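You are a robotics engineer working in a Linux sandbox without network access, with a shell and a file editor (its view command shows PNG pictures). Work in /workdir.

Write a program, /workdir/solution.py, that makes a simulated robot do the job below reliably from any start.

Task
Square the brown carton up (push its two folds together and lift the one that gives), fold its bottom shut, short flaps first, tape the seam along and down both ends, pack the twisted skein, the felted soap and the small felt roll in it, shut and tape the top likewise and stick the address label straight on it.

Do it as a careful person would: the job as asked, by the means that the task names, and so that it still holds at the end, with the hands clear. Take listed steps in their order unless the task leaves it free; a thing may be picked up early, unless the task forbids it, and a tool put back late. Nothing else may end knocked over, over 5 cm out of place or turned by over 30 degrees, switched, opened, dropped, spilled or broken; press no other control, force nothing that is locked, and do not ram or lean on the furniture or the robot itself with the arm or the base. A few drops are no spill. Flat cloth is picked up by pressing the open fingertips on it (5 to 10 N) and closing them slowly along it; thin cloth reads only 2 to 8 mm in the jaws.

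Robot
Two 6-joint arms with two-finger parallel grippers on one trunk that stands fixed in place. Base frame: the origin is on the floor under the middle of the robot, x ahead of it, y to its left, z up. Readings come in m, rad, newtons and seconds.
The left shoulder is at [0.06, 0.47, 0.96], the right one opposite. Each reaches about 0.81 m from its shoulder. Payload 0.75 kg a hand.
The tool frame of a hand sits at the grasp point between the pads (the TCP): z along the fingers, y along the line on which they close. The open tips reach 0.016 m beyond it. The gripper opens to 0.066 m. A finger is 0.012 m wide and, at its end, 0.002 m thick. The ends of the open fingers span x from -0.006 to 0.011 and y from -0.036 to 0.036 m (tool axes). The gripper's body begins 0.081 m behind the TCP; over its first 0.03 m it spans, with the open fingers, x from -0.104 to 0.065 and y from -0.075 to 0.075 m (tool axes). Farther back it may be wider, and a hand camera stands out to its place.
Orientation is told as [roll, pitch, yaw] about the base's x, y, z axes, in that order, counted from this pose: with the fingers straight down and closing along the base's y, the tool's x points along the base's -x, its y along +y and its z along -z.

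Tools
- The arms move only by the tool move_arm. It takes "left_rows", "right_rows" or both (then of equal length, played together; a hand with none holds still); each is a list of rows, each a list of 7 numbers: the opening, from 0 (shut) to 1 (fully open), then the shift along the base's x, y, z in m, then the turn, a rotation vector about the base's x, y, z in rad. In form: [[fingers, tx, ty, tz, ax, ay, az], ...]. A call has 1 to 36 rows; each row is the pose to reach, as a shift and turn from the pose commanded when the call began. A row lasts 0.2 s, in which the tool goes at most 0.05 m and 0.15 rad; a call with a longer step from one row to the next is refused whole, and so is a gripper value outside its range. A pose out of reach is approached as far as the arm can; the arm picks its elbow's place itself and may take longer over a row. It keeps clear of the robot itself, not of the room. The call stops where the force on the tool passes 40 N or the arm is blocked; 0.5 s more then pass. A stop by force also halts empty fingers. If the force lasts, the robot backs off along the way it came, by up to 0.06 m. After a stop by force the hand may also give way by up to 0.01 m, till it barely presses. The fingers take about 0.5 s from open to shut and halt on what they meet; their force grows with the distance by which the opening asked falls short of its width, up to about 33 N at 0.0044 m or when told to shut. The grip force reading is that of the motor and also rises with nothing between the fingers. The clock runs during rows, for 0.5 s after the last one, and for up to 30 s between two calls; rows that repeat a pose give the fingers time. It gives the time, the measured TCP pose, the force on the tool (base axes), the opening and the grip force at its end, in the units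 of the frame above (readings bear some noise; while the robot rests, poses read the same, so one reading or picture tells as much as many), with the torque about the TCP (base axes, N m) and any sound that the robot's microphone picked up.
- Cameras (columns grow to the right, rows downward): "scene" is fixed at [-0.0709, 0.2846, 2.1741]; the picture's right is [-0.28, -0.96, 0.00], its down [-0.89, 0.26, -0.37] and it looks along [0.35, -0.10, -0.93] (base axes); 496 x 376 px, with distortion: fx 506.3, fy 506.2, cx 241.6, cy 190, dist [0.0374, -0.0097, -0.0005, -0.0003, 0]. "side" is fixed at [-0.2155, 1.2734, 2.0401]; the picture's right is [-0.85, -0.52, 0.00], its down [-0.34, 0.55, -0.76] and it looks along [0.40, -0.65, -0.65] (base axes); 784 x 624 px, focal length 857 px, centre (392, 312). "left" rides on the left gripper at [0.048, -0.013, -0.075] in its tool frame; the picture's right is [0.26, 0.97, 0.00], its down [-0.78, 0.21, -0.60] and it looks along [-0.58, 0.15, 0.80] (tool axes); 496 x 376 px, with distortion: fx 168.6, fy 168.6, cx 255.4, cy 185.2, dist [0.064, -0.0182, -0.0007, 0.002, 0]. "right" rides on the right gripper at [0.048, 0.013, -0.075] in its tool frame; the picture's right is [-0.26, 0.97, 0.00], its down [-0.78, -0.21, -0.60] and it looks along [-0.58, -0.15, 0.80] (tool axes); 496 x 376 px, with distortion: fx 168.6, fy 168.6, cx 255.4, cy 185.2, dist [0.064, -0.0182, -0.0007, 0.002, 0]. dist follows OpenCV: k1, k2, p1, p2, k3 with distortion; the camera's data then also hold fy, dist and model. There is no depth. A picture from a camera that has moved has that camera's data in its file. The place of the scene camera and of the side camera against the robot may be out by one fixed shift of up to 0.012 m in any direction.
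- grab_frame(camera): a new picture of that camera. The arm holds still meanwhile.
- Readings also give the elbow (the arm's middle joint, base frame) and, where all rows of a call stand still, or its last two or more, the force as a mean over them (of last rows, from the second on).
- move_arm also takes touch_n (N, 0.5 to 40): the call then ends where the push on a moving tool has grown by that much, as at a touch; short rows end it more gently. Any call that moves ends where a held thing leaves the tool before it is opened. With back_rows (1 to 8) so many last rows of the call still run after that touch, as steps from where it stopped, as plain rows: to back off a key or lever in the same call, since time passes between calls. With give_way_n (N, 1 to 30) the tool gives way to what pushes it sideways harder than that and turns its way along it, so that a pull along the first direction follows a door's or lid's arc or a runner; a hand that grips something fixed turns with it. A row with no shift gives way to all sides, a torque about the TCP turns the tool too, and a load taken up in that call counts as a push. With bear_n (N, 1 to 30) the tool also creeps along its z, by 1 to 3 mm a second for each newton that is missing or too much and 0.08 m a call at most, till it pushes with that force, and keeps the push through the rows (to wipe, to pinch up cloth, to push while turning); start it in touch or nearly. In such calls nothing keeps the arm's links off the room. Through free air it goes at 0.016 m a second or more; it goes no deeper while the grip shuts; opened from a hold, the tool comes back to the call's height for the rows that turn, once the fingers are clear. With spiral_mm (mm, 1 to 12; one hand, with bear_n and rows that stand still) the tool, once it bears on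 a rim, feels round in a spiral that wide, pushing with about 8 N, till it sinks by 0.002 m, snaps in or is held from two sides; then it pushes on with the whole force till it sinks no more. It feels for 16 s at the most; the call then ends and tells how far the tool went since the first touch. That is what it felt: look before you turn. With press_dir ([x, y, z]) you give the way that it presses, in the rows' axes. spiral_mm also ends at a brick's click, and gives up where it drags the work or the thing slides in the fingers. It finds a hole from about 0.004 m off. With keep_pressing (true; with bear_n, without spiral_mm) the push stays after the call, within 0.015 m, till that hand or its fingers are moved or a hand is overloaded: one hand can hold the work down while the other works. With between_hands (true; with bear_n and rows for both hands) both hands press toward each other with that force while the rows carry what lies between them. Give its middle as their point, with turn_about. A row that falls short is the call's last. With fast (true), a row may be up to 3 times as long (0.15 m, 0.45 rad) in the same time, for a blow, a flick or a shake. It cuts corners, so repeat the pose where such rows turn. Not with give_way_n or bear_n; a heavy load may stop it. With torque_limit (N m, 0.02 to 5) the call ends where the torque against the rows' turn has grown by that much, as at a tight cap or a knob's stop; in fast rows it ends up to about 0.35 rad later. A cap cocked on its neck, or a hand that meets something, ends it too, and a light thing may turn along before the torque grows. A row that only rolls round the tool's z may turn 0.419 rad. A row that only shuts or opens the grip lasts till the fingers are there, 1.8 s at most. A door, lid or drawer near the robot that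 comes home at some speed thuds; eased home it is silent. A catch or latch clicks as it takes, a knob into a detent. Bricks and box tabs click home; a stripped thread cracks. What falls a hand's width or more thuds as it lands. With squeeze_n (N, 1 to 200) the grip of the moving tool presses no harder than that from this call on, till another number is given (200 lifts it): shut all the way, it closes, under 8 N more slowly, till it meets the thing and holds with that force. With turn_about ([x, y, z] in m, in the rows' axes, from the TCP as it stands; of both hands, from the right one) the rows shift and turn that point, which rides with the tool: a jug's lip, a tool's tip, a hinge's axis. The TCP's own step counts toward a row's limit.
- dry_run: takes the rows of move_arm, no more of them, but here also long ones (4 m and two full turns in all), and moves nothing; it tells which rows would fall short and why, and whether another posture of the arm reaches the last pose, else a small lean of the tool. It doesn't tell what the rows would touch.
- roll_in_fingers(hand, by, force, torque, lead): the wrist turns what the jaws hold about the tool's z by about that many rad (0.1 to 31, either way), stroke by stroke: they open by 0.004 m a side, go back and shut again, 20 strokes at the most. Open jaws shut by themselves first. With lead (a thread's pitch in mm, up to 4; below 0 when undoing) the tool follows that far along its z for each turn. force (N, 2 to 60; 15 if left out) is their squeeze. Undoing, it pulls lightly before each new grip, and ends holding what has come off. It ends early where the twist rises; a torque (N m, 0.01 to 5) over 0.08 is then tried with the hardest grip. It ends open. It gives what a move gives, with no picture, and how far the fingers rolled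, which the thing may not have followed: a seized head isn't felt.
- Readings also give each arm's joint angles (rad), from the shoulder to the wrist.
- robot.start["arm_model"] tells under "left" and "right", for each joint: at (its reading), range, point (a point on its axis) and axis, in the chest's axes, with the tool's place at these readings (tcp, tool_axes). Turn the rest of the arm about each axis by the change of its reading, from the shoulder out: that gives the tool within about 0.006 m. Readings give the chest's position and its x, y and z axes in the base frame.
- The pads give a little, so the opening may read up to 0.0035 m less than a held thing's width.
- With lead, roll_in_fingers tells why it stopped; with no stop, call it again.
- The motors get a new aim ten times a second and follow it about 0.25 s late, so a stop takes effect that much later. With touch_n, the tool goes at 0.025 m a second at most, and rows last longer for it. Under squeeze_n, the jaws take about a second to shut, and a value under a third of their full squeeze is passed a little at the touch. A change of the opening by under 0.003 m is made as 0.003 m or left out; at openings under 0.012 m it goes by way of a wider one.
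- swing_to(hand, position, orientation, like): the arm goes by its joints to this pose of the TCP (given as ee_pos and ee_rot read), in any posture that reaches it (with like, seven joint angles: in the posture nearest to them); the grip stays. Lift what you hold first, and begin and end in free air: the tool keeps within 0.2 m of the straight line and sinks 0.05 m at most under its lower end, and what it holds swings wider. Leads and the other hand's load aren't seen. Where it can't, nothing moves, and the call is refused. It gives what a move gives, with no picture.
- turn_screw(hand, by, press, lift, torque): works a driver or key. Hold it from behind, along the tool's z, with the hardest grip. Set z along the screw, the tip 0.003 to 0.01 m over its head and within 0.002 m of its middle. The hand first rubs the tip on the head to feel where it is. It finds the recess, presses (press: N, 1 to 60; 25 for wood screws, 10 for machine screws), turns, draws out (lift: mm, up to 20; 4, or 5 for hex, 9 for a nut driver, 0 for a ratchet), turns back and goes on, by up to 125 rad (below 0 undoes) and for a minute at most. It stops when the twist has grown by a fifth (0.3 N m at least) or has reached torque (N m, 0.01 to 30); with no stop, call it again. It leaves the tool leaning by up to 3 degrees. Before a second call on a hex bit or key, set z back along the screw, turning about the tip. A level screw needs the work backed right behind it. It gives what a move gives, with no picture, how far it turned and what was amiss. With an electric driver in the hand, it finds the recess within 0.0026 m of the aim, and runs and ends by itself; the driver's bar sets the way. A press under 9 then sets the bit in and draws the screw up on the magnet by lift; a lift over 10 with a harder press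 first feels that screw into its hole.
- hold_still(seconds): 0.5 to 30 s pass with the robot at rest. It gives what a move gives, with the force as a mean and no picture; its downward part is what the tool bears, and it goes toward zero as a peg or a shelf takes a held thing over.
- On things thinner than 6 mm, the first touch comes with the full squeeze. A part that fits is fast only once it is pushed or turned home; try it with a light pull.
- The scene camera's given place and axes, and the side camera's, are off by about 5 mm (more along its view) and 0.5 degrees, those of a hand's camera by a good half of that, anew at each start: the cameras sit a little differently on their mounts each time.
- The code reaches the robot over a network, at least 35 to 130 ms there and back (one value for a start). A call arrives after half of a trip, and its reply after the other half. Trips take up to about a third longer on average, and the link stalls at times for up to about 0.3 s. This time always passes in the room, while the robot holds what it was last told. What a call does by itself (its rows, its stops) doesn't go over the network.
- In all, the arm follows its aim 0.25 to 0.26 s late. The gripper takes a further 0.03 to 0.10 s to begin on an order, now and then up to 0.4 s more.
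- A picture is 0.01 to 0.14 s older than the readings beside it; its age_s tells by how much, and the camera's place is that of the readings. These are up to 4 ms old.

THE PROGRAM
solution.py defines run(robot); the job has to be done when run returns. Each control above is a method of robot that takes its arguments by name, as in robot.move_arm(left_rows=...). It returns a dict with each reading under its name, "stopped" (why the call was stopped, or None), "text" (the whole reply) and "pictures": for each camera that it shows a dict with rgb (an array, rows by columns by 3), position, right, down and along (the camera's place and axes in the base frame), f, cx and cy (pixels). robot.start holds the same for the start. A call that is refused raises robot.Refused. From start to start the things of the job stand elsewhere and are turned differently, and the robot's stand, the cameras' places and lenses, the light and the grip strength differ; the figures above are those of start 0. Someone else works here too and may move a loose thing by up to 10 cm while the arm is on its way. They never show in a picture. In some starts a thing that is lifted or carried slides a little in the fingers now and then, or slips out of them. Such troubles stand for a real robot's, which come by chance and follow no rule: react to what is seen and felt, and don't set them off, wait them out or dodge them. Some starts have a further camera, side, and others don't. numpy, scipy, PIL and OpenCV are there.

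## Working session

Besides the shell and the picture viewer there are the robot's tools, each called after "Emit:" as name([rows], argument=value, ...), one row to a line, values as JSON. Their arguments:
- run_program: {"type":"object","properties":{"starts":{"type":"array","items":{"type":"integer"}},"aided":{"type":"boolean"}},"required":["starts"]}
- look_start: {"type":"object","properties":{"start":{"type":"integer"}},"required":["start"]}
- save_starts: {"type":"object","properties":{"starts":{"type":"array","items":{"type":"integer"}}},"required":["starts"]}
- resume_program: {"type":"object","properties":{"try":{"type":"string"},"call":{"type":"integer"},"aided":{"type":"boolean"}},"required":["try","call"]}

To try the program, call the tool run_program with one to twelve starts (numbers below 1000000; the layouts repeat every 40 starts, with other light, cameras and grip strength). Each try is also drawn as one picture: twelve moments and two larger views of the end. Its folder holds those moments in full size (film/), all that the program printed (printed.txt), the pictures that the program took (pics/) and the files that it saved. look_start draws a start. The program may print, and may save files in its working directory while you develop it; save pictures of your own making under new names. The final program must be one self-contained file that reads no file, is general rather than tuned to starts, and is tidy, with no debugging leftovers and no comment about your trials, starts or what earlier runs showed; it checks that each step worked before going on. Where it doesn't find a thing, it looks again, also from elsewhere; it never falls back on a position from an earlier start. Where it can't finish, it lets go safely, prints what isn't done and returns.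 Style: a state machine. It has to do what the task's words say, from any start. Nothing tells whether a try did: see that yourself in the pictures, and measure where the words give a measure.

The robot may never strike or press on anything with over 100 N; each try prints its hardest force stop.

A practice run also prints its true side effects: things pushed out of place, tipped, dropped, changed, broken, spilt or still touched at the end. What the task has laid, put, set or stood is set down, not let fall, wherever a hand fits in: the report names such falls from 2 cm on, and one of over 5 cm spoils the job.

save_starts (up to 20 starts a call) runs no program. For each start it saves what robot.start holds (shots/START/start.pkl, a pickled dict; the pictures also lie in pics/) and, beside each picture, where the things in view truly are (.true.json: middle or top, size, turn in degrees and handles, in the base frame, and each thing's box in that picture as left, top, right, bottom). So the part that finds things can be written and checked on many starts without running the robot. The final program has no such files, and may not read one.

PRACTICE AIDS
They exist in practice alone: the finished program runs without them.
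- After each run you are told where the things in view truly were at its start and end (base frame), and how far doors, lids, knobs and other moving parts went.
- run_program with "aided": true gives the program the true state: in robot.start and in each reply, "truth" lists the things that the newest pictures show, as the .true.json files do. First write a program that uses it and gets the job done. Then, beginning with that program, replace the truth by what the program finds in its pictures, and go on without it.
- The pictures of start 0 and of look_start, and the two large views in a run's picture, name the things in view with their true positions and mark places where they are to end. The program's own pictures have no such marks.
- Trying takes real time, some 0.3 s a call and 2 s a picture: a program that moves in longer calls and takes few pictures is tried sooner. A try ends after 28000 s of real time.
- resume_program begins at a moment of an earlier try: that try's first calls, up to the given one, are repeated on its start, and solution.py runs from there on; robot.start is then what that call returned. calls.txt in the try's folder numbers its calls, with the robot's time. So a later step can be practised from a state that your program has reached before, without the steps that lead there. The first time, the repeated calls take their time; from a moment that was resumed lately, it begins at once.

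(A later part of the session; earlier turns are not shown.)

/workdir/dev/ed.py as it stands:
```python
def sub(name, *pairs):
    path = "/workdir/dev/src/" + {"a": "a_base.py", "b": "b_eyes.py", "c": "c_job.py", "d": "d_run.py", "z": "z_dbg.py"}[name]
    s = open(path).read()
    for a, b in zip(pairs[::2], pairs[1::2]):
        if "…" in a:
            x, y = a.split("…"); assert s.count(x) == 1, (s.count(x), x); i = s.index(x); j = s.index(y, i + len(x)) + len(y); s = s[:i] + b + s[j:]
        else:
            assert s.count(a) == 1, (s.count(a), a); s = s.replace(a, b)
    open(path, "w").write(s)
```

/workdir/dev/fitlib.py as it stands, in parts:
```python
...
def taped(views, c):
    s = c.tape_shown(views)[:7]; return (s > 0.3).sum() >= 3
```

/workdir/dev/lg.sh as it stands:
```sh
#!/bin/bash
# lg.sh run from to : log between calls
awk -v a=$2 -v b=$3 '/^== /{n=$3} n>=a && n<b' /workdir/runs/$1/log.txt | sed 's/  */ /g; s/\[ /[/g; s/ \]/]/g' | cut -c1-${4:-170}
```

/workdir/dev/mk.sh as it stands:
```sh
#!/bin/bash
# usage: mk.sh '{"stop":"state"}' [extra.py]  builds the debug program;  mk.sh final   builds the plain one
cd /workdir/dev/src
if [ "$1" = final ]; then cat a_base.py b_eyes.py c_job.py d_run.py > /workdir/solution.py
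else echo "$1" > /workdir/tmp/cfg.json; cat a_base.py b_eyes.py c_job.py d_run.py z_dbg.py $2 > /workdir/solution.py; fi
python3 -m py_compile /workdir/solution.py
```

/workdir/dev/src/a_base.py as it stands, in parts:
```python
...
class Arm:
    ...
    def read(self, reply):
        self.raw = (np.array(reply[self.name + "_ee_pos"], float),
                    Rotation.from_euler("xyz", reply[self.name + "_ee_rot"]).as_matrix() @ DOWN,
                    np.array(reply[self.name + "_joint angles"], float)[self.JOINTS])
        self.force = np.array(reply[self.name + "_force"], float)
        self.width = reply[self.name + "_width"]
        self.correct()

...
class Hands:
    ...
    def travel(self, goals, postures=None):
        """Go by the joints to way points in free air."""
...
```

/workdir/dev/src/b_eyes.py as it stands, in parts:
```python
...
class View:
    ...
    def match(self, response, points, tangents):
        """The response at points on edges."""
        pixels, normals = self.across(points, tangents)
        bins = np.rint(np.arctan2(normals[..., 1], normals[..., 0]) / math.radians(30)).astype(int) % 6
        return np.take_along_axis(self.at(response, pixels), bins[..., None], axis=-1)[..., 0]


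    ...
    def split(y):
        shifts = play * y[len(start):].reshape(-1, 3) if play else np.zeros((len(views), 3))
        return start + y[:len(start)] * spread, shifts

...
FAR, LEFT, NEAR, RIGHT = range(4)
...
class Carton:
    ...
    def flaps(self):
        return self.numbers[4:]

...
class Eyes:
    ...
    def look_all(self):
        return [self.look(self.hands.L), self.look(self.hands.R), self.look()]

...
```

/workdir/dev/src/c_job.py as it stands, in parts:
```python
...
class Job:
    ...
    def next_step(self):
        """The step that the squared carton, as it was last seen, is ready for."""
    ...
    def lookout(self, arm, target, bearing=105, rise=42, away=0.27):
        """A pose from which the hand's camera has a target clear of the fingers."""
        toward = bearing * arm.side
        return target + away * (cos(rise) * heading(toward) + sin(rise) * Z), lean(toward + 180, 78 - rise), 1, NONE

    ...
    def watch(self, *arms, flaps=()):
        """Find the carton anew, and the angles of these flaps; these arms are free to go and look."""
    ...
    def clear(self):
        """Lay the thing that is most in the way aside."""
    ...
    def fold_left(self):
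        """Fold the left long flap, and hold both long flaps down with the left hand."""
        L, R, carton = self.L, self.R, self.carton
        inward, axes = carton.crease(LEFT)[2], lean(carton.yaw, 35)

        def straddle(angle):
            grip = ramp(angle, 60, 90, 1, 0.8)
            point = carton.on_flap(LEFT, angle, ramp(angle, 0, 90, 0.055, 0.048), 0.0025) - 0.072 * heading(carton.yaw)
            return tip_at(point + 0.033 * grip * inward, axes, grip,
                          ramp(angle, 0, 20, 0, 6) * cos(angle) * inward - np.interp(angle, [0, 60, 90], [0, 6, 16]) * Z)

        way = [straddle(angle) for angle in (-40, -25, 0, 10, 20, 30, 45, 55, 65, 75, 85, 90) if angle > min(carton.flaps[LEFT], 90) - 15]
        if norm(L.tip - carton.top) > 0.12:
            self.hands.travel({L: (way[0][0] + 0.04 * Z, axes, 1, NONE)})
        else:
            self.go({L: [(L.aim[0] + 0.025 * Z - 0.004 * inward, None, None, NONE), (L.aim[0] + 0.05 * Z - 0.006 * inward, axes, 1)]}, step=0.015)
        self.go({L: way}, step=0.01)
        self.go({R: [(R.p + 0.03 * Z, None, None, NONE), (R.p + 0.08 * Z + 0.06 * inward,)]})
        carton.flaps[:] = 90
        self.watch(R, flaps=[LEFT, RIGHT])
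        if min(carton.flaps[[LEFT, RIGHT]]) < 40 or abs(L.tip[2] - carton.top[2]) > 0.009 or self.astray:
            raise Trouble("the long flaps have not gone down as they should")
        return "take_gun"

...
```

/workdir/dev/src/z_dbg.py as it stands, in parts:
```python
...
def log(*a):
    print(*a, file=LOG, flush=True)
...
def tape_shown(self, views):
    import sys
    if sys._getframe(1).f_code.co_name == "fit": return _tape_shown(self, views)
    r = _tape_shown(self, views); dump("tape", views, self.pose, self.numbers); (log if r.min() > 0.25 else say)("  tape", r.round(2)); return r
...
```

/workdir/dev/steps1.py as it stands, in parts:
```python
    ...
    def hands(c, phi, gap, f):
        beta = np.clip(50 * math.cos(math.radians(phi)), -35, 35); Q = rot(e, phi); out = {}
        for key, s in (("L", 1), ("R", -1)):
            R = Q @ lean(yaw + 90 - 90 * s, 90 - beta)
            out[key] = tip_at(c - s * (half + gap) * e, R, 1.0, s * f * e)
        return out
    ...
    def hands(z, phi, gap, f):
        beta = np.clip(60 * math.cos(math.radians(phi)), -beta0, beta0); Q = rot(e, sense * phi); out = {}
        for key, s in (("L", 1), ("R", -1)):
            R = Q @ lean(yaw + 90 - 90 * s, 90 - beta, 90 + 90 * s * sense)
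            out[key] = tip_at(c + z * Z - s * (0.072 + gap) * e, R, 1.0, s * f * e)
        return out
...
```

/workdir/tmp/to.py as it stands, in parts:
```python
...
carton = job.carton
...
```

```bash
cd /workdir && python3 - <<'EOF'
exec(open('/workdir/dev/ed.py').read())
sub("c", '''        self.watch(R, flaps=[LEFT, RIGHT])
        if min(carton.flaps[[LEFT, RIGHT]]) < 40 or''', '''        self.watch(R, flaps=[LEFT])
        if carton.flaps[LEFT] < 40 or''')
EOF
dev/lg.sh 157_start149 45 64 200 | grep -v "^ FIT" | head -28; dev/lg.sh 157_start149 74 84 200 | grep -v "^ FIT" | head -14
```

```text
== inspect_lying 60
 [61 96s travel:552] l [0.279 0.241 0.909] e[0 0 1] r0 F[5 -3 1] w0.0661 r [0.278 -0.071 0.908] e[0 1 0] r0 F[2 5 -1] w0.0661
 flat [0.376 0.129 -86.396] 0.88 ([0.375, 0.127, 0.742], -85.0)
 flat [0.378 0.126 -85.702] 0.87 ([0.375, 0.127, 0.742], -85.0)
== inspect_lying 83
 [84 139s travel:552] l [0.275 0.198 0.98] e[2 -1 2] r1 F[4 -3 1] w0.0661 r [0.272 -0.113 0.978] e[-1 1 1] r0 F[4 5 0] w0.0661
 fit 87 lying 0.386 0.084 -86 sh-4 q0.87 2,-3,1@1/-0 1,-2,1@2/0 1,-2,0@1/0 1,-3,0@0/0 1s
 fit 87 lying 0.386 0.085 -86 sh-5 q0.88 2,-2,1@0/-0 1,-1,1@3/0 1,-2,0@2/0 2,-2,0@-2/0 1s
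```

```bash
cd /workdir && dev/lg.sh 157_start149 41 42 220 | grep -v "^ FIT" | tail -14; dev/lg.sh 157_start149 64 65 220 | grep -v "^ FIT" | tail -14 | head -9;  dev/lg.sh 157_start155 41 42 220 | grep -v "^ FIT" | tail -12
```

```text
 [47 73s settle:432] l [0.381 0.283 0.752] e[-1 0 -3] r0 F[2 0 2] w0.0399
 [48 74s settle:432] l [0.381 0.284 0.752] e[0 1 -3] r0 F[0 0 -5] w0.0399
 [49 74s settle:432] l [0.381 0.283 0.754] e[0 0 -1] r0 F[0 0 -5] w0.0399
 [50 76s square:1549] l [0.383 0.282 0.736] e[1 -1 2] r1 F[1 0 4] w0.0399 r [0.394 -0.114 0.739] e[1 -1 5] r0 F[-6 -7 15] w0.0
 [51 77s square:1552] l [0.381 0.282 0.738] e[0 0 -1] r1 F[4 -3 -4] w0.0399 r [0.393 -0.116 0.739] e[0 -2 -5] r0 F[6 5 -4] w0.0
 [52 78s creep:438] l [0.381 0.279 0.738] e[-1 0 0] r0 F[-4 3 2] w0.0399 r [0.393 -0.109 0.742] e[0 -1 -1] r0 F[-5 -4 2] w0.0
 [53 79s creep:438] l [0.381 0.274 0.739] e[-1 0 0] r1 F[-6 4 1] w0.0399 r [0.393 -0.105 0.744] e[0 0 1] r0 F[-5 -5 3] w0.0
 [54 80s creep:438] l [0.381 0.27 0.738] e[-1 0 0] r0 F[-5 3 2] w0.0399 r [0.393 -0.1 0.743] e[0 0 0] r0 F[-6 -4 1] w0.0
 [55 81s creep:438] l [0.381 0.266 0.738] e[-1 1 0] r0 F[-5 4 2] w0.0399 r [0.393 -0.096 0.744] e[1 -1 0] r0 F[-4 -4 2] w0.0
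 [56 82s square:1554] l [0.379 0.26 0.739] e[-3 -3 1] r1 F[-2 2 2] w0.0399 r [0.391 -0.09 0.745] e[-2 3 2] r0 F[-6 -6 1] w0.0
 [57 84s square:1556] l [0.379 0.26 0.739] e[0 0 0] r0 F[6 15 -2] w0.0399 r [0.391 -0.09 0.746] e[1 1 1] r1 F[-3 -22 1] w0.0
 [58 88s square:1558] l [0.373 0.244 0.741] e[-7 -16 2] r2 F[6 -2 -4] w0.0399 r [0.371 -0.05 0.817] e[-19 22 1] r3 F[1 1 -4] w0.0
 [59 90s square:1560] l [0.376 0.247 0.742] e[-4 -13 3] r2 F[-5 4 2] w0.0399 r [0.379 -0.073 0.759] e[-12 17 4] r2 F[2 0 3] w0.0
 [60 92s square:1561] l [0.374 0.287 0.833] e[0 0 1] r0 F[1 0 -4] w0.0399 r [0.38 -0.112 0.846] e[0 1 -3] r0 F[0 0 -4] w0.0
 [70 104s square:1549] l [0.366 0.254 0.735] e[-2 1 1] r0 F[-4 2 11] w0.0395 r [0.397 -0.141 0.738] e[0 0 4] r0 F[-6 -7 17] w0.0
 [71 105s square:1552] l [0.367 0.255 0.737] e[-1 1 -1] r1 F[2 -2 -4] w0.0399 r [0.396 -0.142 0.739] e[-2 -1 -5] r1 F[4 3 -2] w0.0
 [72 106s creep:438] l [0.368 0.25 0.739] e[0 0 1] r0 F[-5 4 1] w0.0399 r [0.396 -0.137 0.741] e[-1 0 -2] r0 F[-5 -4 2] w0.0
 [73 107s creep:438] l [0.369 0.245 0.739] e[0 0 1] r0 F[-4 4 2] w0.0399 r [0.397 -0.132 0.743] e[0 0 0] r0 F[-6 -4 2] w0.0
 [74 108s creep:438] l [0.37 0.24 0.738] e[1 0 0] r0 F[-5 3 2] w0.0399 r [0.398 -0.128 0.744] e[1 0 0] r0 F[-5 -5 1] w0.0
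 [75 109s creep:438] l [0.37 0.236 0.738] e[1 0 0] r0 F[-4 3 2] w0.0399 r [0.397 -0.123 0.744] e[0 0 1] r0 F[-6 -4 2] w0.0
 [76 110s square:1554] l [0.368 0.232 0.739] e[-1 -2 1] r1 F[-5 4 2] w0.0399 r [0.394 -0.118 0.743] e[-2 3 0] r1 F[-5 -4 3] w0.0
 [77 112s square:1556] l [0.37 0.231 0.739] e[2 -1 0] r0 F[-5 22 0] w0.0399 r [0.396 -0.117 0.744] e[1 1 1] r0 F[-3 -25 2] w0.0
 [78 116s square:1558] l [0.369 0.23 0.738] e[1 -2 -1] r1 F[5 6 -5] w0.0399 r [0.394 -0.097 0.816] e[1 2 2] r0 F[1 -12 0] w0.0
 [49 73s settle:432] r [0.384 -0.114 0.754] e[0 -1 -1] r0 F[1 1 -5] w0.0
 [50 75s square:1549] l [0.392 0.283 0.738] e[0 0 4] r0 F[-3 3 15] w0.039 r [0.386 -0.112 0.741] e[2 2 7] r1 F[-6 -8 12] w0.0
 [51 76s square:1552] l [0.39 0.283 0.739] e[-2 1 -1] r0 F[5 -2 -5] w0.04 r [0.384 -0.113 0.746] e[1 1 0] r0 F[5 3 -5] w0.0
 [52 77s creep:438] l [0.391 0.278 0.741] e[-1 0 0] r0 F[-4 3 2] w0.04 r [0.384 -0.111 0.748] e[1 -1 2] r0 F[-6 -5 2] w0.0
 [53 78s creep:438] l [0.391 0.273 0.74] e[-1 0 0] r0 F[-4 2 2] w0.04 r [0.384 -0.106 0.746] e[0 -1 0] r0 F[-5 -5 2] w0.0
 [54 79s creep:438] l [0.391 0.268 0.741] e[0 0 0] r0 F[-5 4 1] w0.04 r [0.385 -0.101 0.747] e[1 -1 1] r0 F[-6 -5 2] w0.0
 [55 80s creep:438] l [0.391 0.265 0.741] e[-1 0 0] r0 F[-5 3 2] w0.04 r [0.385 -0.096 0.747] e[1 0 0] r0 F[-5 -5 2] w0.0
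 [56 81s square:1554] l [0.39 0.261 0.741] e[-1 -1 0] r0 F[-4 4 4] w0.04 r [0.383 -0.093 0.747] e[-1 1 1] r0 F[-5 -8 2] w0.0
 [57 83s square:1556] l [0.391 0.261 0.74] e[1 0 0] r0 F[3 16 3] w0.04 r [0.384 -0.092 0.748] e[1 1 0] r0 F[-1 -18 -2] w0.0
 [58 86s square:1558] l [0.384 0.242 0.742] e[-7 -19 2] r2 F[6 -2 -4] w0.04 r [0.366 -0.053 0.818] e[-17 20 1] r3 F[0 0 -5] w0.0
 [59 88s square:1560] l [0.385 0.246 0.742] e[-6 -15 2] r2 F[-5 3 2] w0.04 r [0.374 -0.076 0.763] e[-10 16 6] r2 F[0 0 2] w0.0
 [60 91s square:1561] l [0.386 0.286 0.83] e[0 0 -3] r0 F[0 0 -4] w0.04 r [0.373 -0.115 0.849] e[0 2 -4] r0 F[0 1 -4] w0.0
```

```bash
cd /workdir && ls runs/157_start145/tape*.pkl; grep "  tape \[" runs/157_start145/log.txt; python3 dev/faces.py runs/157_start145/tape*.pkl
```

```text
runs/157_start145/tape208.pkl
runs/157_start145/tape475.pkl
  tape [0.51 0.54 0.5  0.42 0.4  0.42 0.42 0.72 0.68 0.79 0.73]
  tape [0.51 0.54 0.5  0.43 0.43 0.44 0.23 0.52 0.52 0.77 0.77]
```

View /workdir/tmp/a.png

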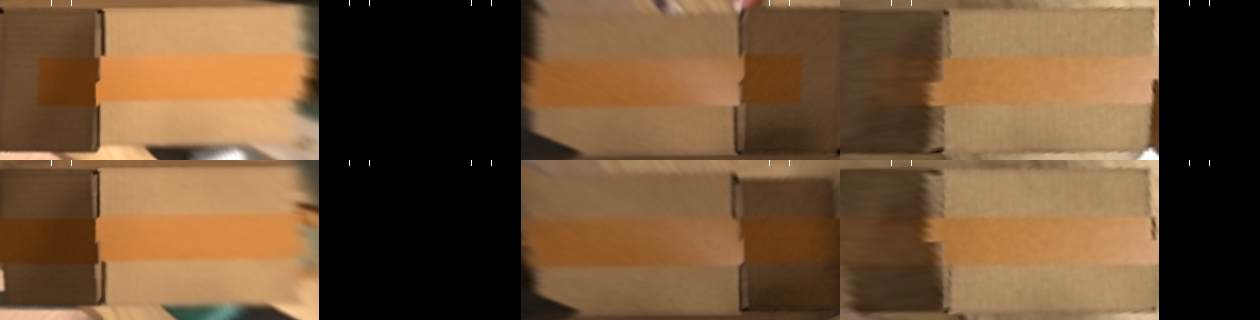

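```bash
cd /workdir && sed -n '/    def tape_shown/,/^def find_carton/p' dev/src/b_eyes.py; python3 - <<'EOF'
import glob,re,numpy as np
rows=[]
for f in glob.glob("runs/1[3-5][0-9]_start*/log.txt"):
    for l in open(f):
        m=re.match(r"\s+tape \[(.*)\]",l)
        if m:
            v=np.array([float(x) for x in m.group(1).split()]); 
            if len(v)==11: rows.append((np.min(v[np.isfinite(v)]),f.split("/")[1],v))
rows.sort(key=lambda r:r[0]); print(len(rows), "with inf:", sum((~np.isfinite(r[2])).any() for r in rows))
np.set_printoptions(linewidth=200,precision=2,suppress=True)
for r in rows[:20]: print(r[1],r[2])
EOF
```

```text
    def tape_shown(self, views):
        """Along the seam, then on the end walls: how much more orange the middle is than the card beside it."""
        end, axes = LONG / 2 + 0.004, rot(Z, self.yaw)
        spots = [(vec(x, 0, 0), Z) for x in np.linspace(-0.09, 0.09, 7)] + [(vec(k * end, 0, -z), k * X) for k in (1, -1) for z in (0.016, 0.03)]

        def contrast(view, point, normal):
            pixels = view.project(self.top + (point + np.outer((-0.008, 0, 0.008, -0.055, -0.045, 0.045, 0.055), Y)) @ axes.T)
            clear, orange = view.clear(pixels), view.at(view.log, pixels) @ vec(1, 0, -1)
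            if unit(view.position - self.top - axes @ point) @ axes @ normal < (0.15 if view.arm else 0.35) or not (clear[1] and clear[3:].any()):
                return -math.inf
            return np.median(orange[:3]) - np.median(orange[3:][clear[3:]])

        return np.array([max(contrast(view, *place) for view in views) for place in spots])


def find_carton(cartons, views, flaps, widest):
186 with inf: 0
138_start82 [ 0.55  0.56  0.47  0.44  0.43  0.45  0.41 -0.07 -0.09  0.64  0.68]
138_start82 [ 0.54  0.55  0.45  0.44  0.45  0.47  0.4  -0.05 -0.08  0.65  0.61]
140_start84 [ 0.05  0.09  0.67  0.65  0.64  0.64  0.66  0.44  0.4  -0.07 -0.07]
132_start36 [ 0.07  0.02  0.    0.12  0.19  0.05  0.11 -0.02 -0.04 -0.02  0.03]
147_start146 [ 0.51  0.52  0.51  0.44  0.45  0.46  0.42 -0.03 -0.02  0.6   0.58]
137_start43 [ 0.65  0.64  0.63 -0.02 -0.01  0.55  0.62  0.61  0.56  0.55  0.5 ]
137_start53 [ 0.6   0.61  0.55  0.52  0.49  0.49  0.5   0.64  0.58 -0.01  0.01]
137_start40 [ 0.57  0.53  0.47  0.43  0.43  0.44  0.37 -0.01 -0.    0.54  0.53]
137_start53 [0.02 0.01 0.04 0.53 0.52 0.51 0.51 0.63 0.57 0.02 0.  ]
140_start84 [0.03 0.08 0.64 0.64 0.63 0.61 0.63 0.49 0.44 0.   0.03]
146_start146 [0.42 0.5  0.43 0.4  0.42 0.42 0.47 0.7  0.67 0.   0.01]
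153_start186 [ 0.66  0.66  0.67  0.68  0.68  0.68  0.67  0.74  0.7   0.02 -0.  ]
146_start146 [0.43 0.52 0.41 0.4  0.41 0.41 0.46 0.7  0.66 0.01 0.03]
137_start53 [0.6  0.59 0.55 0.51 0.52 0.49 0.5  0.64 0.62 0.02 0.02]
140_start84 [0.03 0.07 0.65 0.65 0.63 0.64 0.63 0.48 0.44 0.02 0.02]
157_start145 [0.51 0.54 0.5  0.43 0.43 0.44 0.23 0.52 0.52 0.77 0.77]
157_start149 [0.64 0.62 0.57 0.48 0.45 0.46 0.29 0.58 0.54 0.76 0.76]
137_start41 [0.45 0.62 0.57 0.48 0.37 0.36 0.3  0.58 0.55 0.69 0.68]
140_start86 [0.59 0.48 0.45 0.46 0.46 0.45 0.3  0.65 0.58 0.81 0.8 ]
138_start56 [0.66 0.65 0.64 0.65 0.66 0.64 0.65 0.35 0.31 0.71 0.64]
```

```bash
cd /workdir && python3 - <<'EOF'
exec(open('/workdir/dev/ed.py').read())
sub("c", '''        """Look at the seam and at both end walls; where tape…        return self.next_step()

    # ------------------------------------------------------------ turning''', '''        """Look at the seam and at both end walls; where no tape shows, from higher up either, another strip is laid."""
        carton, views = self.carton, []
        self.watch(self.L, self.R, flaps=[LEFT, RIGHT])
        for rise in (33, 46):
            self.hands.travel({arm: self.lookout(arm, carton.top - 0.04 * Z, bearing, rise, 0.26) for arm, bearing in ((self.L, 125), (self.R, 62))})
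            views += self.eyes.look_all()
            shown = carton.tape_shown(views)
            if (shown[np.isfinite(shown)] > 0.17).all():
                self.taped.add(carton.pose)
                self.visits.clear()
                carton.flaps[:] = 90
                return self.next_step()
        return "shove" if self.astray else "fold_left"

    # ------------------------------------------------------------ turning''')
EOF
dev/mk.sh '{"max":8,"lines":2}'
```

```text
(no output)
```

Emit:
run_program(starts=[156,157,158,159,160,161,162,163,164,165], aided=true)

```text
start 156: the program ran to its end; ended at 1093 s after 640 calls; force stops 0; side effects: order back top is still touched; picture: runs/158_start156/film.png
truly, at the start (base frame, m): brown carton middle [0.419, 0.108, 0.742], turned -90.0 degrees; twisted skein middle [0.37, 0.472, 0.758], turned -126.0 degrees; brown carton inside top [0.374, 0.109, 0.813], turned -90.0 degrees; felted soap middle [0.417, 0.279, 0.756], turned 95.0 degrees; small felt roll middle [0.512, 0.407, 0.759], turned -46.0 degrees; address label middle [0.485, -0.424, 0.815], turned -94.0 degrees; brown carton back bottom flap middle [0.332, -0.031, 0.751], turned to 0.0 degrees (shut 90.0, open 0.0); brown carton back wall middle [0.418, -0.032, 0.751], turned to 178.0 degrees (shut 90.0, open 0.0); leaflet middle [0.657, 0.323, 0.887], turned -88.0 degrees; brown carton front bottom flap middle [0.333, 0.109, 0.742], turned to 0.0 degrees (shut 90.0, open 0.0); brown carton back top flap middle [0.504, -0.032, 0.751], turned to 0.0 degrees (shut 90.0, open 0.0); brown carton left bottom flap middle [0.337, 0.144, 0.748], turned to 0.0 degrees (shut 90.0, open 0.0); brown carton left wall middle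 [0.419, 0.143, 0.748], turned to 2.0 degrees (shut 90.0, open 0.0); brown carton front top flap middle [0.505, 0.108, 0.742], turned to 0.0 degrees (shut 90.0, open 0.0); brown carton left top flap middle [0.502, 0.143, 0.748], turned to 0.0 degrees (shut 90.0, open 0.0); teal tape gun middle [0.463, -0.277, 0.769], turned 0.0 degrees
truly, at the end (base frame, m): brown carton middle [0.422, 0.129, 0.917], turned 80.0 degrees; twisted skein middle [0.46, 0.15, 0.905], turned -99.0 degrees; felted soap middle [0.495, 0.194, 0.921], turned 81.0 degrees; small felt roll middle [0.432, 0.176, 0.921], turned -99.0 degrees; address label middle [0.485, -0.424, 0.815], turned -94.0 degrees; brown carton back top flap middle [0.448, 0.187, 1.018], turned to 89.8 degrees (shut 90.0, open 0.0); brown carton left top flap middle [0.417, 0.109, 1.024], turned to 89.7 degrees (shut 90.0, open 0.0); brown carton front top flap middle [0.404, 0.159, 0.967], turned to 89.8 degrees (shut 90.0, open 0.0); brown carton back wall middle [0.509, 0.178, 1.02], turned to 92.6 degrees (shut 90.0, open 0.0); brown carton left wall middle [0.45, 0.061, 1.02], turned to 87.4 degrees (shut 90.0, open 0.0); brown carton back bottom flap middle [0.528, 0.147, 0.97], turned to 89.5 degrees (shut 90.0, open 0.0); brown carton left bottom flap middle [0.491, 0.072, 0.979], turned to 89.6 degrees (shut 90.0, open 0.0); brown carton front bottom flap middle [0.484, 0.119, 0.919], turned to 89.5 degrees (shut 90.0, open 0.0); teal tape gun middle [0.464, -0.287, 0.769], turned 0.0 degrees; leaflet middle [0.657, 0.323, 0.887], turned -88.0 degrees; label feeder middle [0.511, -0.426, 0.777], turned -94.0 degrees
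truly, parts that move: brown carton back bottom flap turns from 90 (shut) to 0 (open) degrees: 0 at the start, 0 to 90.4 on the way, 89.5 at the end; brown carton back wall turns from 90 (shut) to 0 (open) degrees: 178 at the start, 45 to 178 on the way, 92.6 at the end; brown carton front bottom flap turns from 90 (shut) to 0 (open) degrees: 0 at the start, -4.3 to 90.7 on the way, 89.5 at the end; brown carton back top flap turns from 90 (shut) to 0 (open) degrees: 0 at the start, -35 to 90.4 on the way, 89.8 at the end; brown carton left bottom flap turns from 90 (shut) to 0 (open) degrees: 0 at the start, -1.8 to 103.8 on the way, 89.6 at the end; brown carton left wall turns from 90 (shut) to 0 (open) degrees: 2 at the start, 2 to 135 on the way, 87.4 at the end; brown carton front top flap turns from 90 (shut) to 0 (open) degrees: 0 at the start, -38.1 to 90.4 on the way, 89.8 at the end; brown carton left top flap turns from 90 (shut) to 0 (open) degrees: 0 at the start, -2.5 to 160.5 on the way, 89.7 at the end
  STOP 158 in row 9 (right hand): the held thing left the tool; the commanded pose is now the
take_gun: stopped in row 9 (right hand): the held thing left the tool; the commanded pose is now the measured one
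  FIT 524 upr 0.498 -0.061 -45 sh-1 q0.34 ? ? ? ?
  FIT 528 upr 0.362 -0.008 -5 sh6 q0.41 ? ? ? ?
check_tape: the carton does not show as it should
inspect: the carton does not show as it should
inspect: the carton does not show as it should
inspect: the carton does not show as it should
inspect: the carton does not show as it should
inspect: the carton does not show as it should
inspect: the carton does not show as it should
survey@0 make_room@32 slide@32 inspect_lying@39 make_room@43 square@43 inspect_lying@64 stand_up@68 short@82 crease_far@101 near@114 right@137 left@143 take_gun@150 recover@158 drag_gun@163 recover@173 inspect@179 right@183 left@189 take_gun@196 right_gun@204 tape@209 put_gun@248 check_tape@253 tip_over@261 set_upright@275 spread@289 pick@301 stow@311 pick@323 stow@336 pick@349 stow@359 pick@371 gather@377 short@389 crease_far@414 near@427 right@450 left@456 take_gun@463 right_gun@471 tape@476 put_gun@515 check_tape@520 recover@532 inspect@538 recover@550 inspect@556 recover@568 inspect@574 recover@586 inspect@592 recover@604 inspect@610 recover@622 inspect@628 recover@640 -> recover

start 157: the program ran to its end; ended at 936 s after 548 calls; force stops 0; side effects: none; picture: runs/158_start157/film.png
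truly, at the start (base frame, m): brown carton middle [0.492, -0.007, 0.742], turned -97.0 degrees; twisted skein middle [0.38, 0.365, 0.758], turned -71.0 degrees; brown carton inside top [0.448, -0.002, 0.813], turned -97.0 degrees; felted soap middle [0.579, 0.317, 0.756], turned -58.0 degrees; small felt roll middle [0.511, 0.187, 0.759], turned -50.0 degrees; address label middle [0.489, -0.518, 0.815], turned -113.0 degrees; brown carton back bottom flap middle [0.389, -0.136, 0.751], turned to 0.0 degrees (shut 90.0, open 0.0); brown carton back wall middle [0.475, -0.146, 0.751], turned to 178.0 degrees (shut 90.0, open 0.0); brown carton front bottom flap middle [0.406, 0.003, 0.742], turned to 0.0 degrees (shut 90.0, open 0.0); brown carton left bottom flap middle [0.415, 0.038, 0.748], turned to 0.0 degrees (shut 90.0, open 0.0); brown carton back top flap middle [0.56, -0.157, 0.751], turned to 0.0 degrees (shut 90.0, open 0.0); brown carton left wall middle [0.496, 0.027, 0.748], turned to 2.0 degrees (shut 90.0, open 0.0); brown carton front top flap middle [0.578, -0.018, 0.742], turned to 0.0 degrees (shut 90.0, open 0.0); brown carton left top flap middle [0.578, 0.017, 0.748], turned to 0.0 degrees (shut 90.0, open 0.0); teal tape gun middle [0.607, -0.334, 0.769], turned 10.0 degrees
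truly, at the end (base frame, m): brown carton middle [0.381, -0.061, 0.792], turned 149.0 degrees; twisted skein middle [0.367, -0.028, 0.766], turned -31.0 degrees; brown carton inside top [0.418, 0.001, 0.748], turned 149.0 degrees; felted soap middle [0.414, 0.046, 0.762], turned -35.0 degrees; small felt roll middle [0.385, 0.007, 0.766], turned -32.0 degrees; address label middle [0.396, -0.015, 0.845], turned -120.0 degrees; brown carton right top flap middle [0.354, 0.04, 0.839], turned to 90.0 degrees (shut 90.0, open 0.0); brown carton front top flap middle [0.399, -0.03, 0.843], turned to 90.2 degrees (shut 90.0, open 0.0); brown carton back top flap middle [0.43, 0.036, 0.843], turned to 90.3 degrees (shut 90.0, open 0.0); brown carton left top flap middle [0.475, -0.035, 0.839], turned to 90.5 degrees (shut 90.0, open 0.0); brown carton right wall middle [0.323, 0.057, 0.792], turned to 87.2 degrees (shut 90.0, open 0.0); brown carton back wall middle [0.448, 0.066, 0.792], turned to 92.8 degrees (shut 90.0, open 0.0); brown carton left wall middle [0.507, -0.051, 0.792], turned to 87.2 degrees (shut 90.0, open 0.0); brown carton front bottom flap middle [0.399, -0.03, 0.742], turned to 90.0 degrees (shut 90.0, open 0.0); brown carton back bottom flap middle [0.43, 0.036, 0.742], turned to 90.0 degrees (shut 90.0, open 0.0); brown carton left bottom flap middle [0.475, -0.035, 0.745], turned to 89.7 degrees (shut 90.0, open 0.0)
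truly, parts that move: brown carton back bottom flap turns from 90 (shut) to 0 (open) degrees: 0 at the start, -1.5 to 90.4 on the way, 90 at the end; brown carton back wall turns from 90 (shut) to 0 (open) degrees: 178 at the start, 45 to 178 on the way, 92.8 at the end; brown carton front bottom flap turns from 90 (shut) to 0 (open) degrees: 0 at the start, -4.8 to 90.5 on the way, 90 at the end; brown carton left bottom flap turns from 90 (shut) to 0 (open) degrees: 0 at the start, -2.1 to 103.3 on the way, 89.7 at the end; brown carton back top flap turns from 90 (shut) to 0 (open) degrees: 0 at the start, -35.3 to 90.4 on the way, 90.3 at the end; brown carton left wall turns from 90 (shut) to 0 (open) degrees: 2 at the start, 2 to 135 on the way, 87.2 at the end; brown carton front top flap turns from 90 (shut) to 0 (open) degrees: 0 at the start, -35.7 to 90.4 on the way, 90.2 at the end; brown carton left top flap turns from 90 (shut) to 0 (open) degrees: 0 at the start, -4 to 162.4 on the way, 90.5 at the end
  FIT 231 bot 0.405 0.005 -28 sh-4 q0.71 -3,3,-0@90/90 -4,1,-0@90/90 -5,-1,-0@90/90 -4,1,-0@90/90
survey@0 make_room@31 clear@31 make_room@45 slide@45 inspect_lying@52 make_room@56 square@56 inspect_lying@75 stand_up@79 short@93 crease_far@112 near@125 right@148 left@154 take_gun@161 right_gun@169 tape@174 put_gun@213 check_tape@218 tip_over@226 set_upright@240 spread@254 pick@266 stow@277 pick@289 stow@305 pick@318 stow@329 pick@341 gather@347 short@359 crease_far@384 near@397 right@420 left@426 take_gun@433 right_gun@444 tape@449 put_gun@486 check_tape@491 take_label@502 stick_label@515 press_label@535 -> done

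start 158: the program ran to its end; ended at 904 s after 548 calls; force stops 0; side effects: none; picture: runs/158_start158/film.png
truly, at the start (base frame, m): brown carton middle [0.472, 0.012, 0.742], turned -120.0 degrees; twisted skein middle [0.37, 0.251, 0.758], turned -96.0 degrees; brown carton inside top [0.433, 0.034, 0.813], turned -120.0 degrees; felted soap middle [0.523, 0.261, 0.756], turned -68.0 degrees; small felt roll middle [0.5, 0.39, 0.759], turned 22.0 degrees; address label middle [0.51, -0.548, 0.815], turned -104.0 degrees; brown carton back bottom flap middle [0.327, -0.066, 0.751], turned to 0.0 degrees (shut 90.0, open 0.0); brown carton back wall middle [0.401, -0.109, 0.751], turned to 178.0 degrees (shut 90.0, open 0.0); brown carton back top flap middle [0.476, -0.153, 0.751], turned to 0.0 degrees (shut 90.0, open 0.0); brown carton front bottom flap middle [0.397, 0.055, 0.742], turned to 0.0 degrees (shut 90.0, open 0.0); brown carton left bottom flap middle [0.418, 0.083, 0.748], turned to 0.0 degrees (shut 90.0, open 0.0); brown carton left wall middle [0.489, 0.042, 0.748], turned to 2.0 degrees (shut 90.0, open 0.0); brown carton front top flap middle [0.546, -0.032, 0.742], turned to 0.0 degrees (shut 90.0, open 0.0); brown carton left top flap middle [0.561, 0.001, 0.748], turned to 0.0 degrees (shut 90.0, open 0.0); teal tape gun middle [0.527, -0.347, 0.769], turned -1.0 degrees
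truly, at the end (base frame, m): brown carton middle [0.36, -0.052, 0.792], turned 153.0 degrees; twisted skein middle [0.345, -0.016, 0.766], turned -24.0 degrees; brown carton inside top [0.393, 0.011, 0.748], turned 153.0 degrees; felted soap middle [0.381, 0.051, 0.762], turned -28.0 degrees; small felt roll middle [0.357, 0.019, 0.789], turned 156.0 degrees; address label middle [0.379, -0.006, 0.845], turned -119.0 degrees; brown carton front top flap middle [0.376, -0.021, 0.843], turned to 90.3 degrees (shut 90.0, open 0.0); brown carton right top flap middle [0.328, 0.047, 0.839], turned to 90.0 degrees (shut 90.0, open 0.0); brown carton back top flap middle [0.404, 0.046, 0.843], turned to 90.3 degrees (shut 90.0, open 0.0); brown carton left top flap middle [0.453, -0.021, 0.839], turned to 91.0 degrees (shut 90.0, open 0.0); brown carton right wall middle [0.295, 0.062, 0.792], turned to 87.2 degrees (shut 90.0, open 0.0); brown carton back wall middle [0.42, 0.078, 0.792], turned to 92.8 degrees (shut 90.0, open 0.0); brown carton left wall middle [0.485, -0.036, 0.792], turned to 87.2 degrees (shut 90.0, open 0.0); brown carton front bottom flap middle [0.376, -0.021, 0.742], turned to 90.0 degrees (shut 90.0, open 0.0); brown carton back bottom flap middle [0.404, 0.046, 0.742], turned to 90.0 degrees (shut 90.0, open 0.0); brown carton left bottom flap middle [0.453, -0.021, 0.745], turned to 89.7 degrees (shut 90.0, open 0.0)
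truly, parts that move: brown carton back bottom flap turns from 90 (shut) to 0 (open) degrees: 0 at the start, 0 to 90.4 on the way, 90 at the end; brown carton back wall turns from 90 (shut) to 0 (open) degrees: 178 at the start, 45 to 178 on the way, 92.8 at the end; brown carton back top flap turns from 90 (shut) to 0 (open) degrees: 0 at the start, -36.9 to 90.4 on the way, 90.3 at the end; brown carton front bottom flap turns from 90 (shut) to 0 (open) degrees: 0 at the start, -4.5 to 90.7 on the way, 90 at the end; brown carton left bottom flap turns from 90 (shut) to 0 (open) degrees: 0 at the start, -2.5 to 104.7 on the way, 89.7 at the end; brown carton left wall turns from 90 (shut) to 0 (open) degrees: 2 at the start, 2 to 135 on the way, 87.2 at the end; brown carton front top flap turns from 90 (shut) to 0 (open) degrees: 0 at the start, -36.3 to 90.4 on the way, 90.3 at the end; brown carton left top flap turns from 90 (shut) to 0 (open) degrees: 0 at the start, -2.8 to 164.7 on the way, 91 at the end
survey@0 make_room@31 clear@31 make_room@43 slide@43 inspect_lying@50 make_room@54 square@54 inspect_lying@73 stand_up@77 short@91 crease_far@110 near@124 right@147 left@153 take_gun@160 right_gun@168 tape@173 put_gun@214 check_tape@219 tip_over@227 set_upright@241 spread@255 pick@267 stow@277 pick@289 stow@302 pick@315 stow@328 pick@339 gather@345 short@357 crease_far@382 near@395 right@418 left@424 take_gun@431 right_gun@439 tape@444 put_gun@483 check_tape@488 take_label@499 stick_label@515 press_label@535 -> done

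start 159: the program ran to its end; ended at 924 s after 553 calls; force stops 0; side effects: none; picture: runs/158_start159/film.png
truly, at the start (base frame, m): brown carton middle [0.406, 0.053, 0.742], turned -56.0 degrees; twisted skein middle [0.296, 0.317, 0.758], turned -104.0 degrees; brown carton inside top [0.368, 0.028, 0.813], turned -56.0 degrees; felted soap middle [0.416, 0.236, 0.756], turned -125.0 degrees; small felt roll middle [0.421, 0.444, 0.759], turned 57.0 degrees; address label middle [0.359, -0.468, 0.815], turned -77.0 degrees; brown carton front bottom flap middle [0.334, 0.005, 0.742], turned to 0.0 degrees (shut 90.0, open 0.0); brown carton left bottom flap middle [0.317, 0.036, 0.748], turned to 0.0 degrees (shut 90.0, open 0.0); brown carton back bottom flap middle [0.411, -0.112, 0.751], turned to 0.0 degrees (shut 90.0, open 0.0); brown carton left wall middle [0.386, 0.082, 0.748], turned to 2.0 degrees (shut 90.0, open 0.0); brown carton back wall middle [0.483, -0.064, 0.751], turned to 178.0 degrees (shut 90.0, open 0.0); brown carton left top flap middle [0.455, 0.128, 0.748], turned to 0.0 degrees (shut 90.0, open 0.0); brown carton front top flap middle [0.478, 0.1, 0.742], turned to 0.0 degrees (shut 90.0, open 0.0); brown carton back top flap middle [0.555, -0.016, 0.751], turned to 0.0 degrees (shut 90.0, open 0.0); leaflet middle [0.63, 0.286, 0.887], turned -88.0 degrees; teal tape gun middle [0.51, -0.267, 0.769], turned 10.0 degrees
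truly, at the end (base frame, m): brown carton middle [0.363, -0.05, 0.792], turned 155.0 degrees; twisted skein middle [0.35, -0.015, 0.766], turned -29.0 degrees; brown carton inside top [0.394, 0.015, 0.748], turned 155.0 degrees; felted soap middle [0.389, 0.05, 0.762], turned -27.0 degrees; small felt roll middle [0.362, 0.02, 0.786], turned 154.0 degrees; address label middle [0.379, -0.004, 0.845], turned -116.0 degrees; brown carton front top flap middle [0.379, -0.018, 0.843], turned to 90.3 degrees (shut 90.0, open 0.0); brown carton right top flap middle [0.329, 0.047, 0.839], turned to 90.0 degrees (shut 90.0, open 0.0); brown carton back top flap middle [0.407, 0.049, 0.843], turned to 90.3 degrees (shut 90.0, open 0.0); brown carton left top flap middle [0.457, -0.016, 0.839], turned to 90.0 degrees (shut 90.0, open 0.0); brown carton back wall middle [0.423, 0.081, 0.792], turned to 91.2 degrees (shut 90.0, open 0.0); brown carton right wall middle [0.297, 0.061, 0.792], turned to 88.8 degrees (shut 90.0, open 0.0); brown carton left wall middle [0.49, -0.03, 0.792], turned to 88.8 degrees (shut 90.0, open 0.0); brown carton front bottom flap middle [0.379, -0.018, 0.742], turned to 90.0 degrees (shut 90.0, open 0.0); brown carton back bottom flap middle [0.407, 0.049, 0.742], turned to 90.0 degrees (shut 90.0, open 0.0); leaflet middle [0.63, 0.286, 0.887], turned -88.0 degrees
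truly, parts that move: brown carton front bottom flap turns from 90 (shut) to 0 (open) degrees: 0 at the start, -4.8 to 90.5 on the way, 90 at the end; brown carton left bottom flap turns from 90 (shut) to 0 (open) degrees: 0 at the start, -2 to 108.8 on the way, 89.7 at the end; brown carton back bottom flap turns from 90 (shut) to 0 (open) degrees: 0 at the start, -0.8 to 90.4 on the way, 90 at the end; brown carton left wall turns from 90 (shut) to 0 (open) degrees: 2 at the start, 2 to 135 on the way, 88.8 at the end; brown carton back wall turns from 90 (shut) to 0 (open) degrees: 178 at the start, 45 to 178 on the way, 91.2 at the end; brown carton left top flap turns from 90 (shut) to 0 (open) degrees: 0 at the start, -0.4 to 158.1 on the way, 90 at the end; brown carton front top flap turns from 90 (shut) to 0 (open) degrees: 0 at the start, -36.6 to 90.4 on the way, 90.3 at the end; brown carton back top flap turns from 90 (shut) to 0 (open) degrees: 0 at the start, -36.5 to 90.3 on the way, 90.3 at the end
survey@0 make_room@31 clear@31 make_room@44 slide@44 inspect_lying@51 make_room@55 square@55 inspect_lying@74 stand_up@78 short@92 crease_far@111 near@125 right@148 left@154 take_gun@161 right_gun@169 tape@174 put_gun@211 check_tape@216 tip_over@224 set_upright@238 spread@252 pick@264 stow@274 pick@286 stow@297 pick@311 stow@321 pick@332 gather@338 short@350 crease_far@375 near@387 right@410 left@416 take_gun@423 right_gun@431 tape@436 put_gun@476 check_tape@481 take_label@493 stick_label@514 press_label@540 -> done

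start 160: the program ran to its end; ended at 918 s after 533 calls; force stops 0; side effects: none; picture: runs/158_start160/film.png
truly, at the start (base frame, m): brown carton middle [0.495, 0.122, 0.742], turned -85.0 degrees; twisted skein middle [0.518, 0.536, 0.758], turned 175.0 degrees; brown carton inside top [0.451, 0.119, 0.813], turned -85.0 degrees; felted soap middle [0.387, 0.399, 0.756], turned 102.0 degrees; small felt roll middle [0.474, 0.335, 0.759], turned -74.0 degrees; address label middle [0.499, -0.385, 0.815], turned -81.0 degrees; brown carton back bottom flap middle [0.421, -0.024, 0.751], turned to 0.0 degrees (shut 90.0, open 0.0); brown carton back wall middle [0.507, -0.017, 0.751], turned to 178.0 degrees (shut 90.0, open 0.0); brown carton front bottom flap middle [0.409, 0.115, 0.742], turned to 0.0 degrees (shut 90.0, open 0.0); brown carton left bottom flap middle [0.41, 0.15, 0.748], turned to 0.0 degrees (shut 90.0, open 0.0); brown carton left wall middle [0.492, 0.157, 0.748], turned to 2.0 degrees (shut 90.0, open 0.0); brown carton left top flap middle [0.574, 0.164, 0.748], turned to 0.0 degrees (shut 90.0, open 0.0); brown carton back top flap middle [0.593, -0.01, 0.751], turned to 0.0 degrees (shut 90.0, open 0.0); leaflet middle [0.709, 0.42, 0.887], turned -88.0 degrees; teal tape gun middle [0.531, -0.195, 0.769], turned -3.0 degrees; brown carton front top flap middle [0.581, 0.13, 0.742], turned to 0.0 degrees (shut 90.0, open 0.0)
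truly, at the end (base frame, m): brown carton middle [0.383, -0.063, 0.792], turned 149.0 degrees; twisted skein middle [0.372, -0.027, 0.766], turned 146.0 degrees; brown carton inside top [0.421, -0.002, 0.748], turned 149.0 degrees; felted soap middle [0.418, 0.035, 0.762], turned 147.0 degrees; small felt roll middle [0.387, 0.007, 0.788], turned -32.0 degrees; address label middle [0.403, -0.019, 0.845], turned -123.0 degrees; brown carton right top flap middle [0.358, 0.038, 0.839], turned to 90.0 degrees (shut 90.0, open 0.0); brown carton front top flap middle [0.402, -0.033, 0.843], turned to 90.3 degrees (shut 90.0, open 0.0); brown carton back top flap middle [0.435, 0.032, 0.843], turned to 90.3 degrees (shut 90.0, open 0.0); brown carton left top flap middle [0.478, -0.039, 0.839], turned to 90.1 degrees (shut 90.0, open 0.0); brown carton right wall middle [0.327, 0.055, 0.792], turned to 87.4 degrees (shut 90.0, open 0.0); brown carton back wall middle [0.453, 0.062, 0.792], turned to 92.6 degrees (shut 90.0, open 0.0); brown carton left wall middle [0.51, -0.056, 0.792], turned to 87.4 degrees (shut 90.0, open 0.0); teal tape gun middle [0.533, -0.203, 0.769], turned -3.0 degrees; brown carton front bottom flap middle [0.402, -0.033, 0.742], turned to 90.0 degrees (shut 90.0, open 0.0); brown carton back bottom flap middle [0.435, 0.032, 0.742], turned to 90.0 degrees (shut 90.0, open 0.0)
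truly, parts that move: brown carton back bottom flap turns from 90 (shut) to 0 (open) degrees: 0 at the start, 0 to 90.4 on the way, 90 at the end; brown carton back wall turns from 90 (shut) to 0 (open) degrees: 178 at the start, 45 to 178 on the way, 92.6 at the end; brown carton front bottom flap turns from 90 (shut) to 0 (open) degrees: 0 at the start, -4.7 to 90.5 on the way, 90 at the end; brown carton left bottom flap turns from 90 (shut) to 0 (open) degrees: 0 at the start, -2 to 107.3 on the way, 89.7 at the end; brown carton left wall turns from 90 (shut) to 0 (open) degrees: 2 at the start, 2 to 135 on the way, 87.4 at the end; brown carton left top flap turns from 90 (shut) to 0 (open) degrees: 0 at the start, -2.3 to 172 on the way, 90.1 at the end; brown carton back top flap turns from 90 (shut) to 0 (open) degrees: 0 at the start, -34.7 to 90.4 on the way, 90.3 at the end; brown carton front top flap turns from 90 (shut) to 0 (open) degrees: 0 at the start, -36.3 to 90.4 on the way, 90.3 at the end
  REACH square:1568 right short 0.009 to [0.421 0.064 0.826] q [ 0.92  0.94  0.89  0.22  0.92 -0.87]
  REACH square:1569 right short 0.009 to [ 0.433 -0.062  0.971] q [ 0.83  0.81  0.58  0.    1.75 -0.86]
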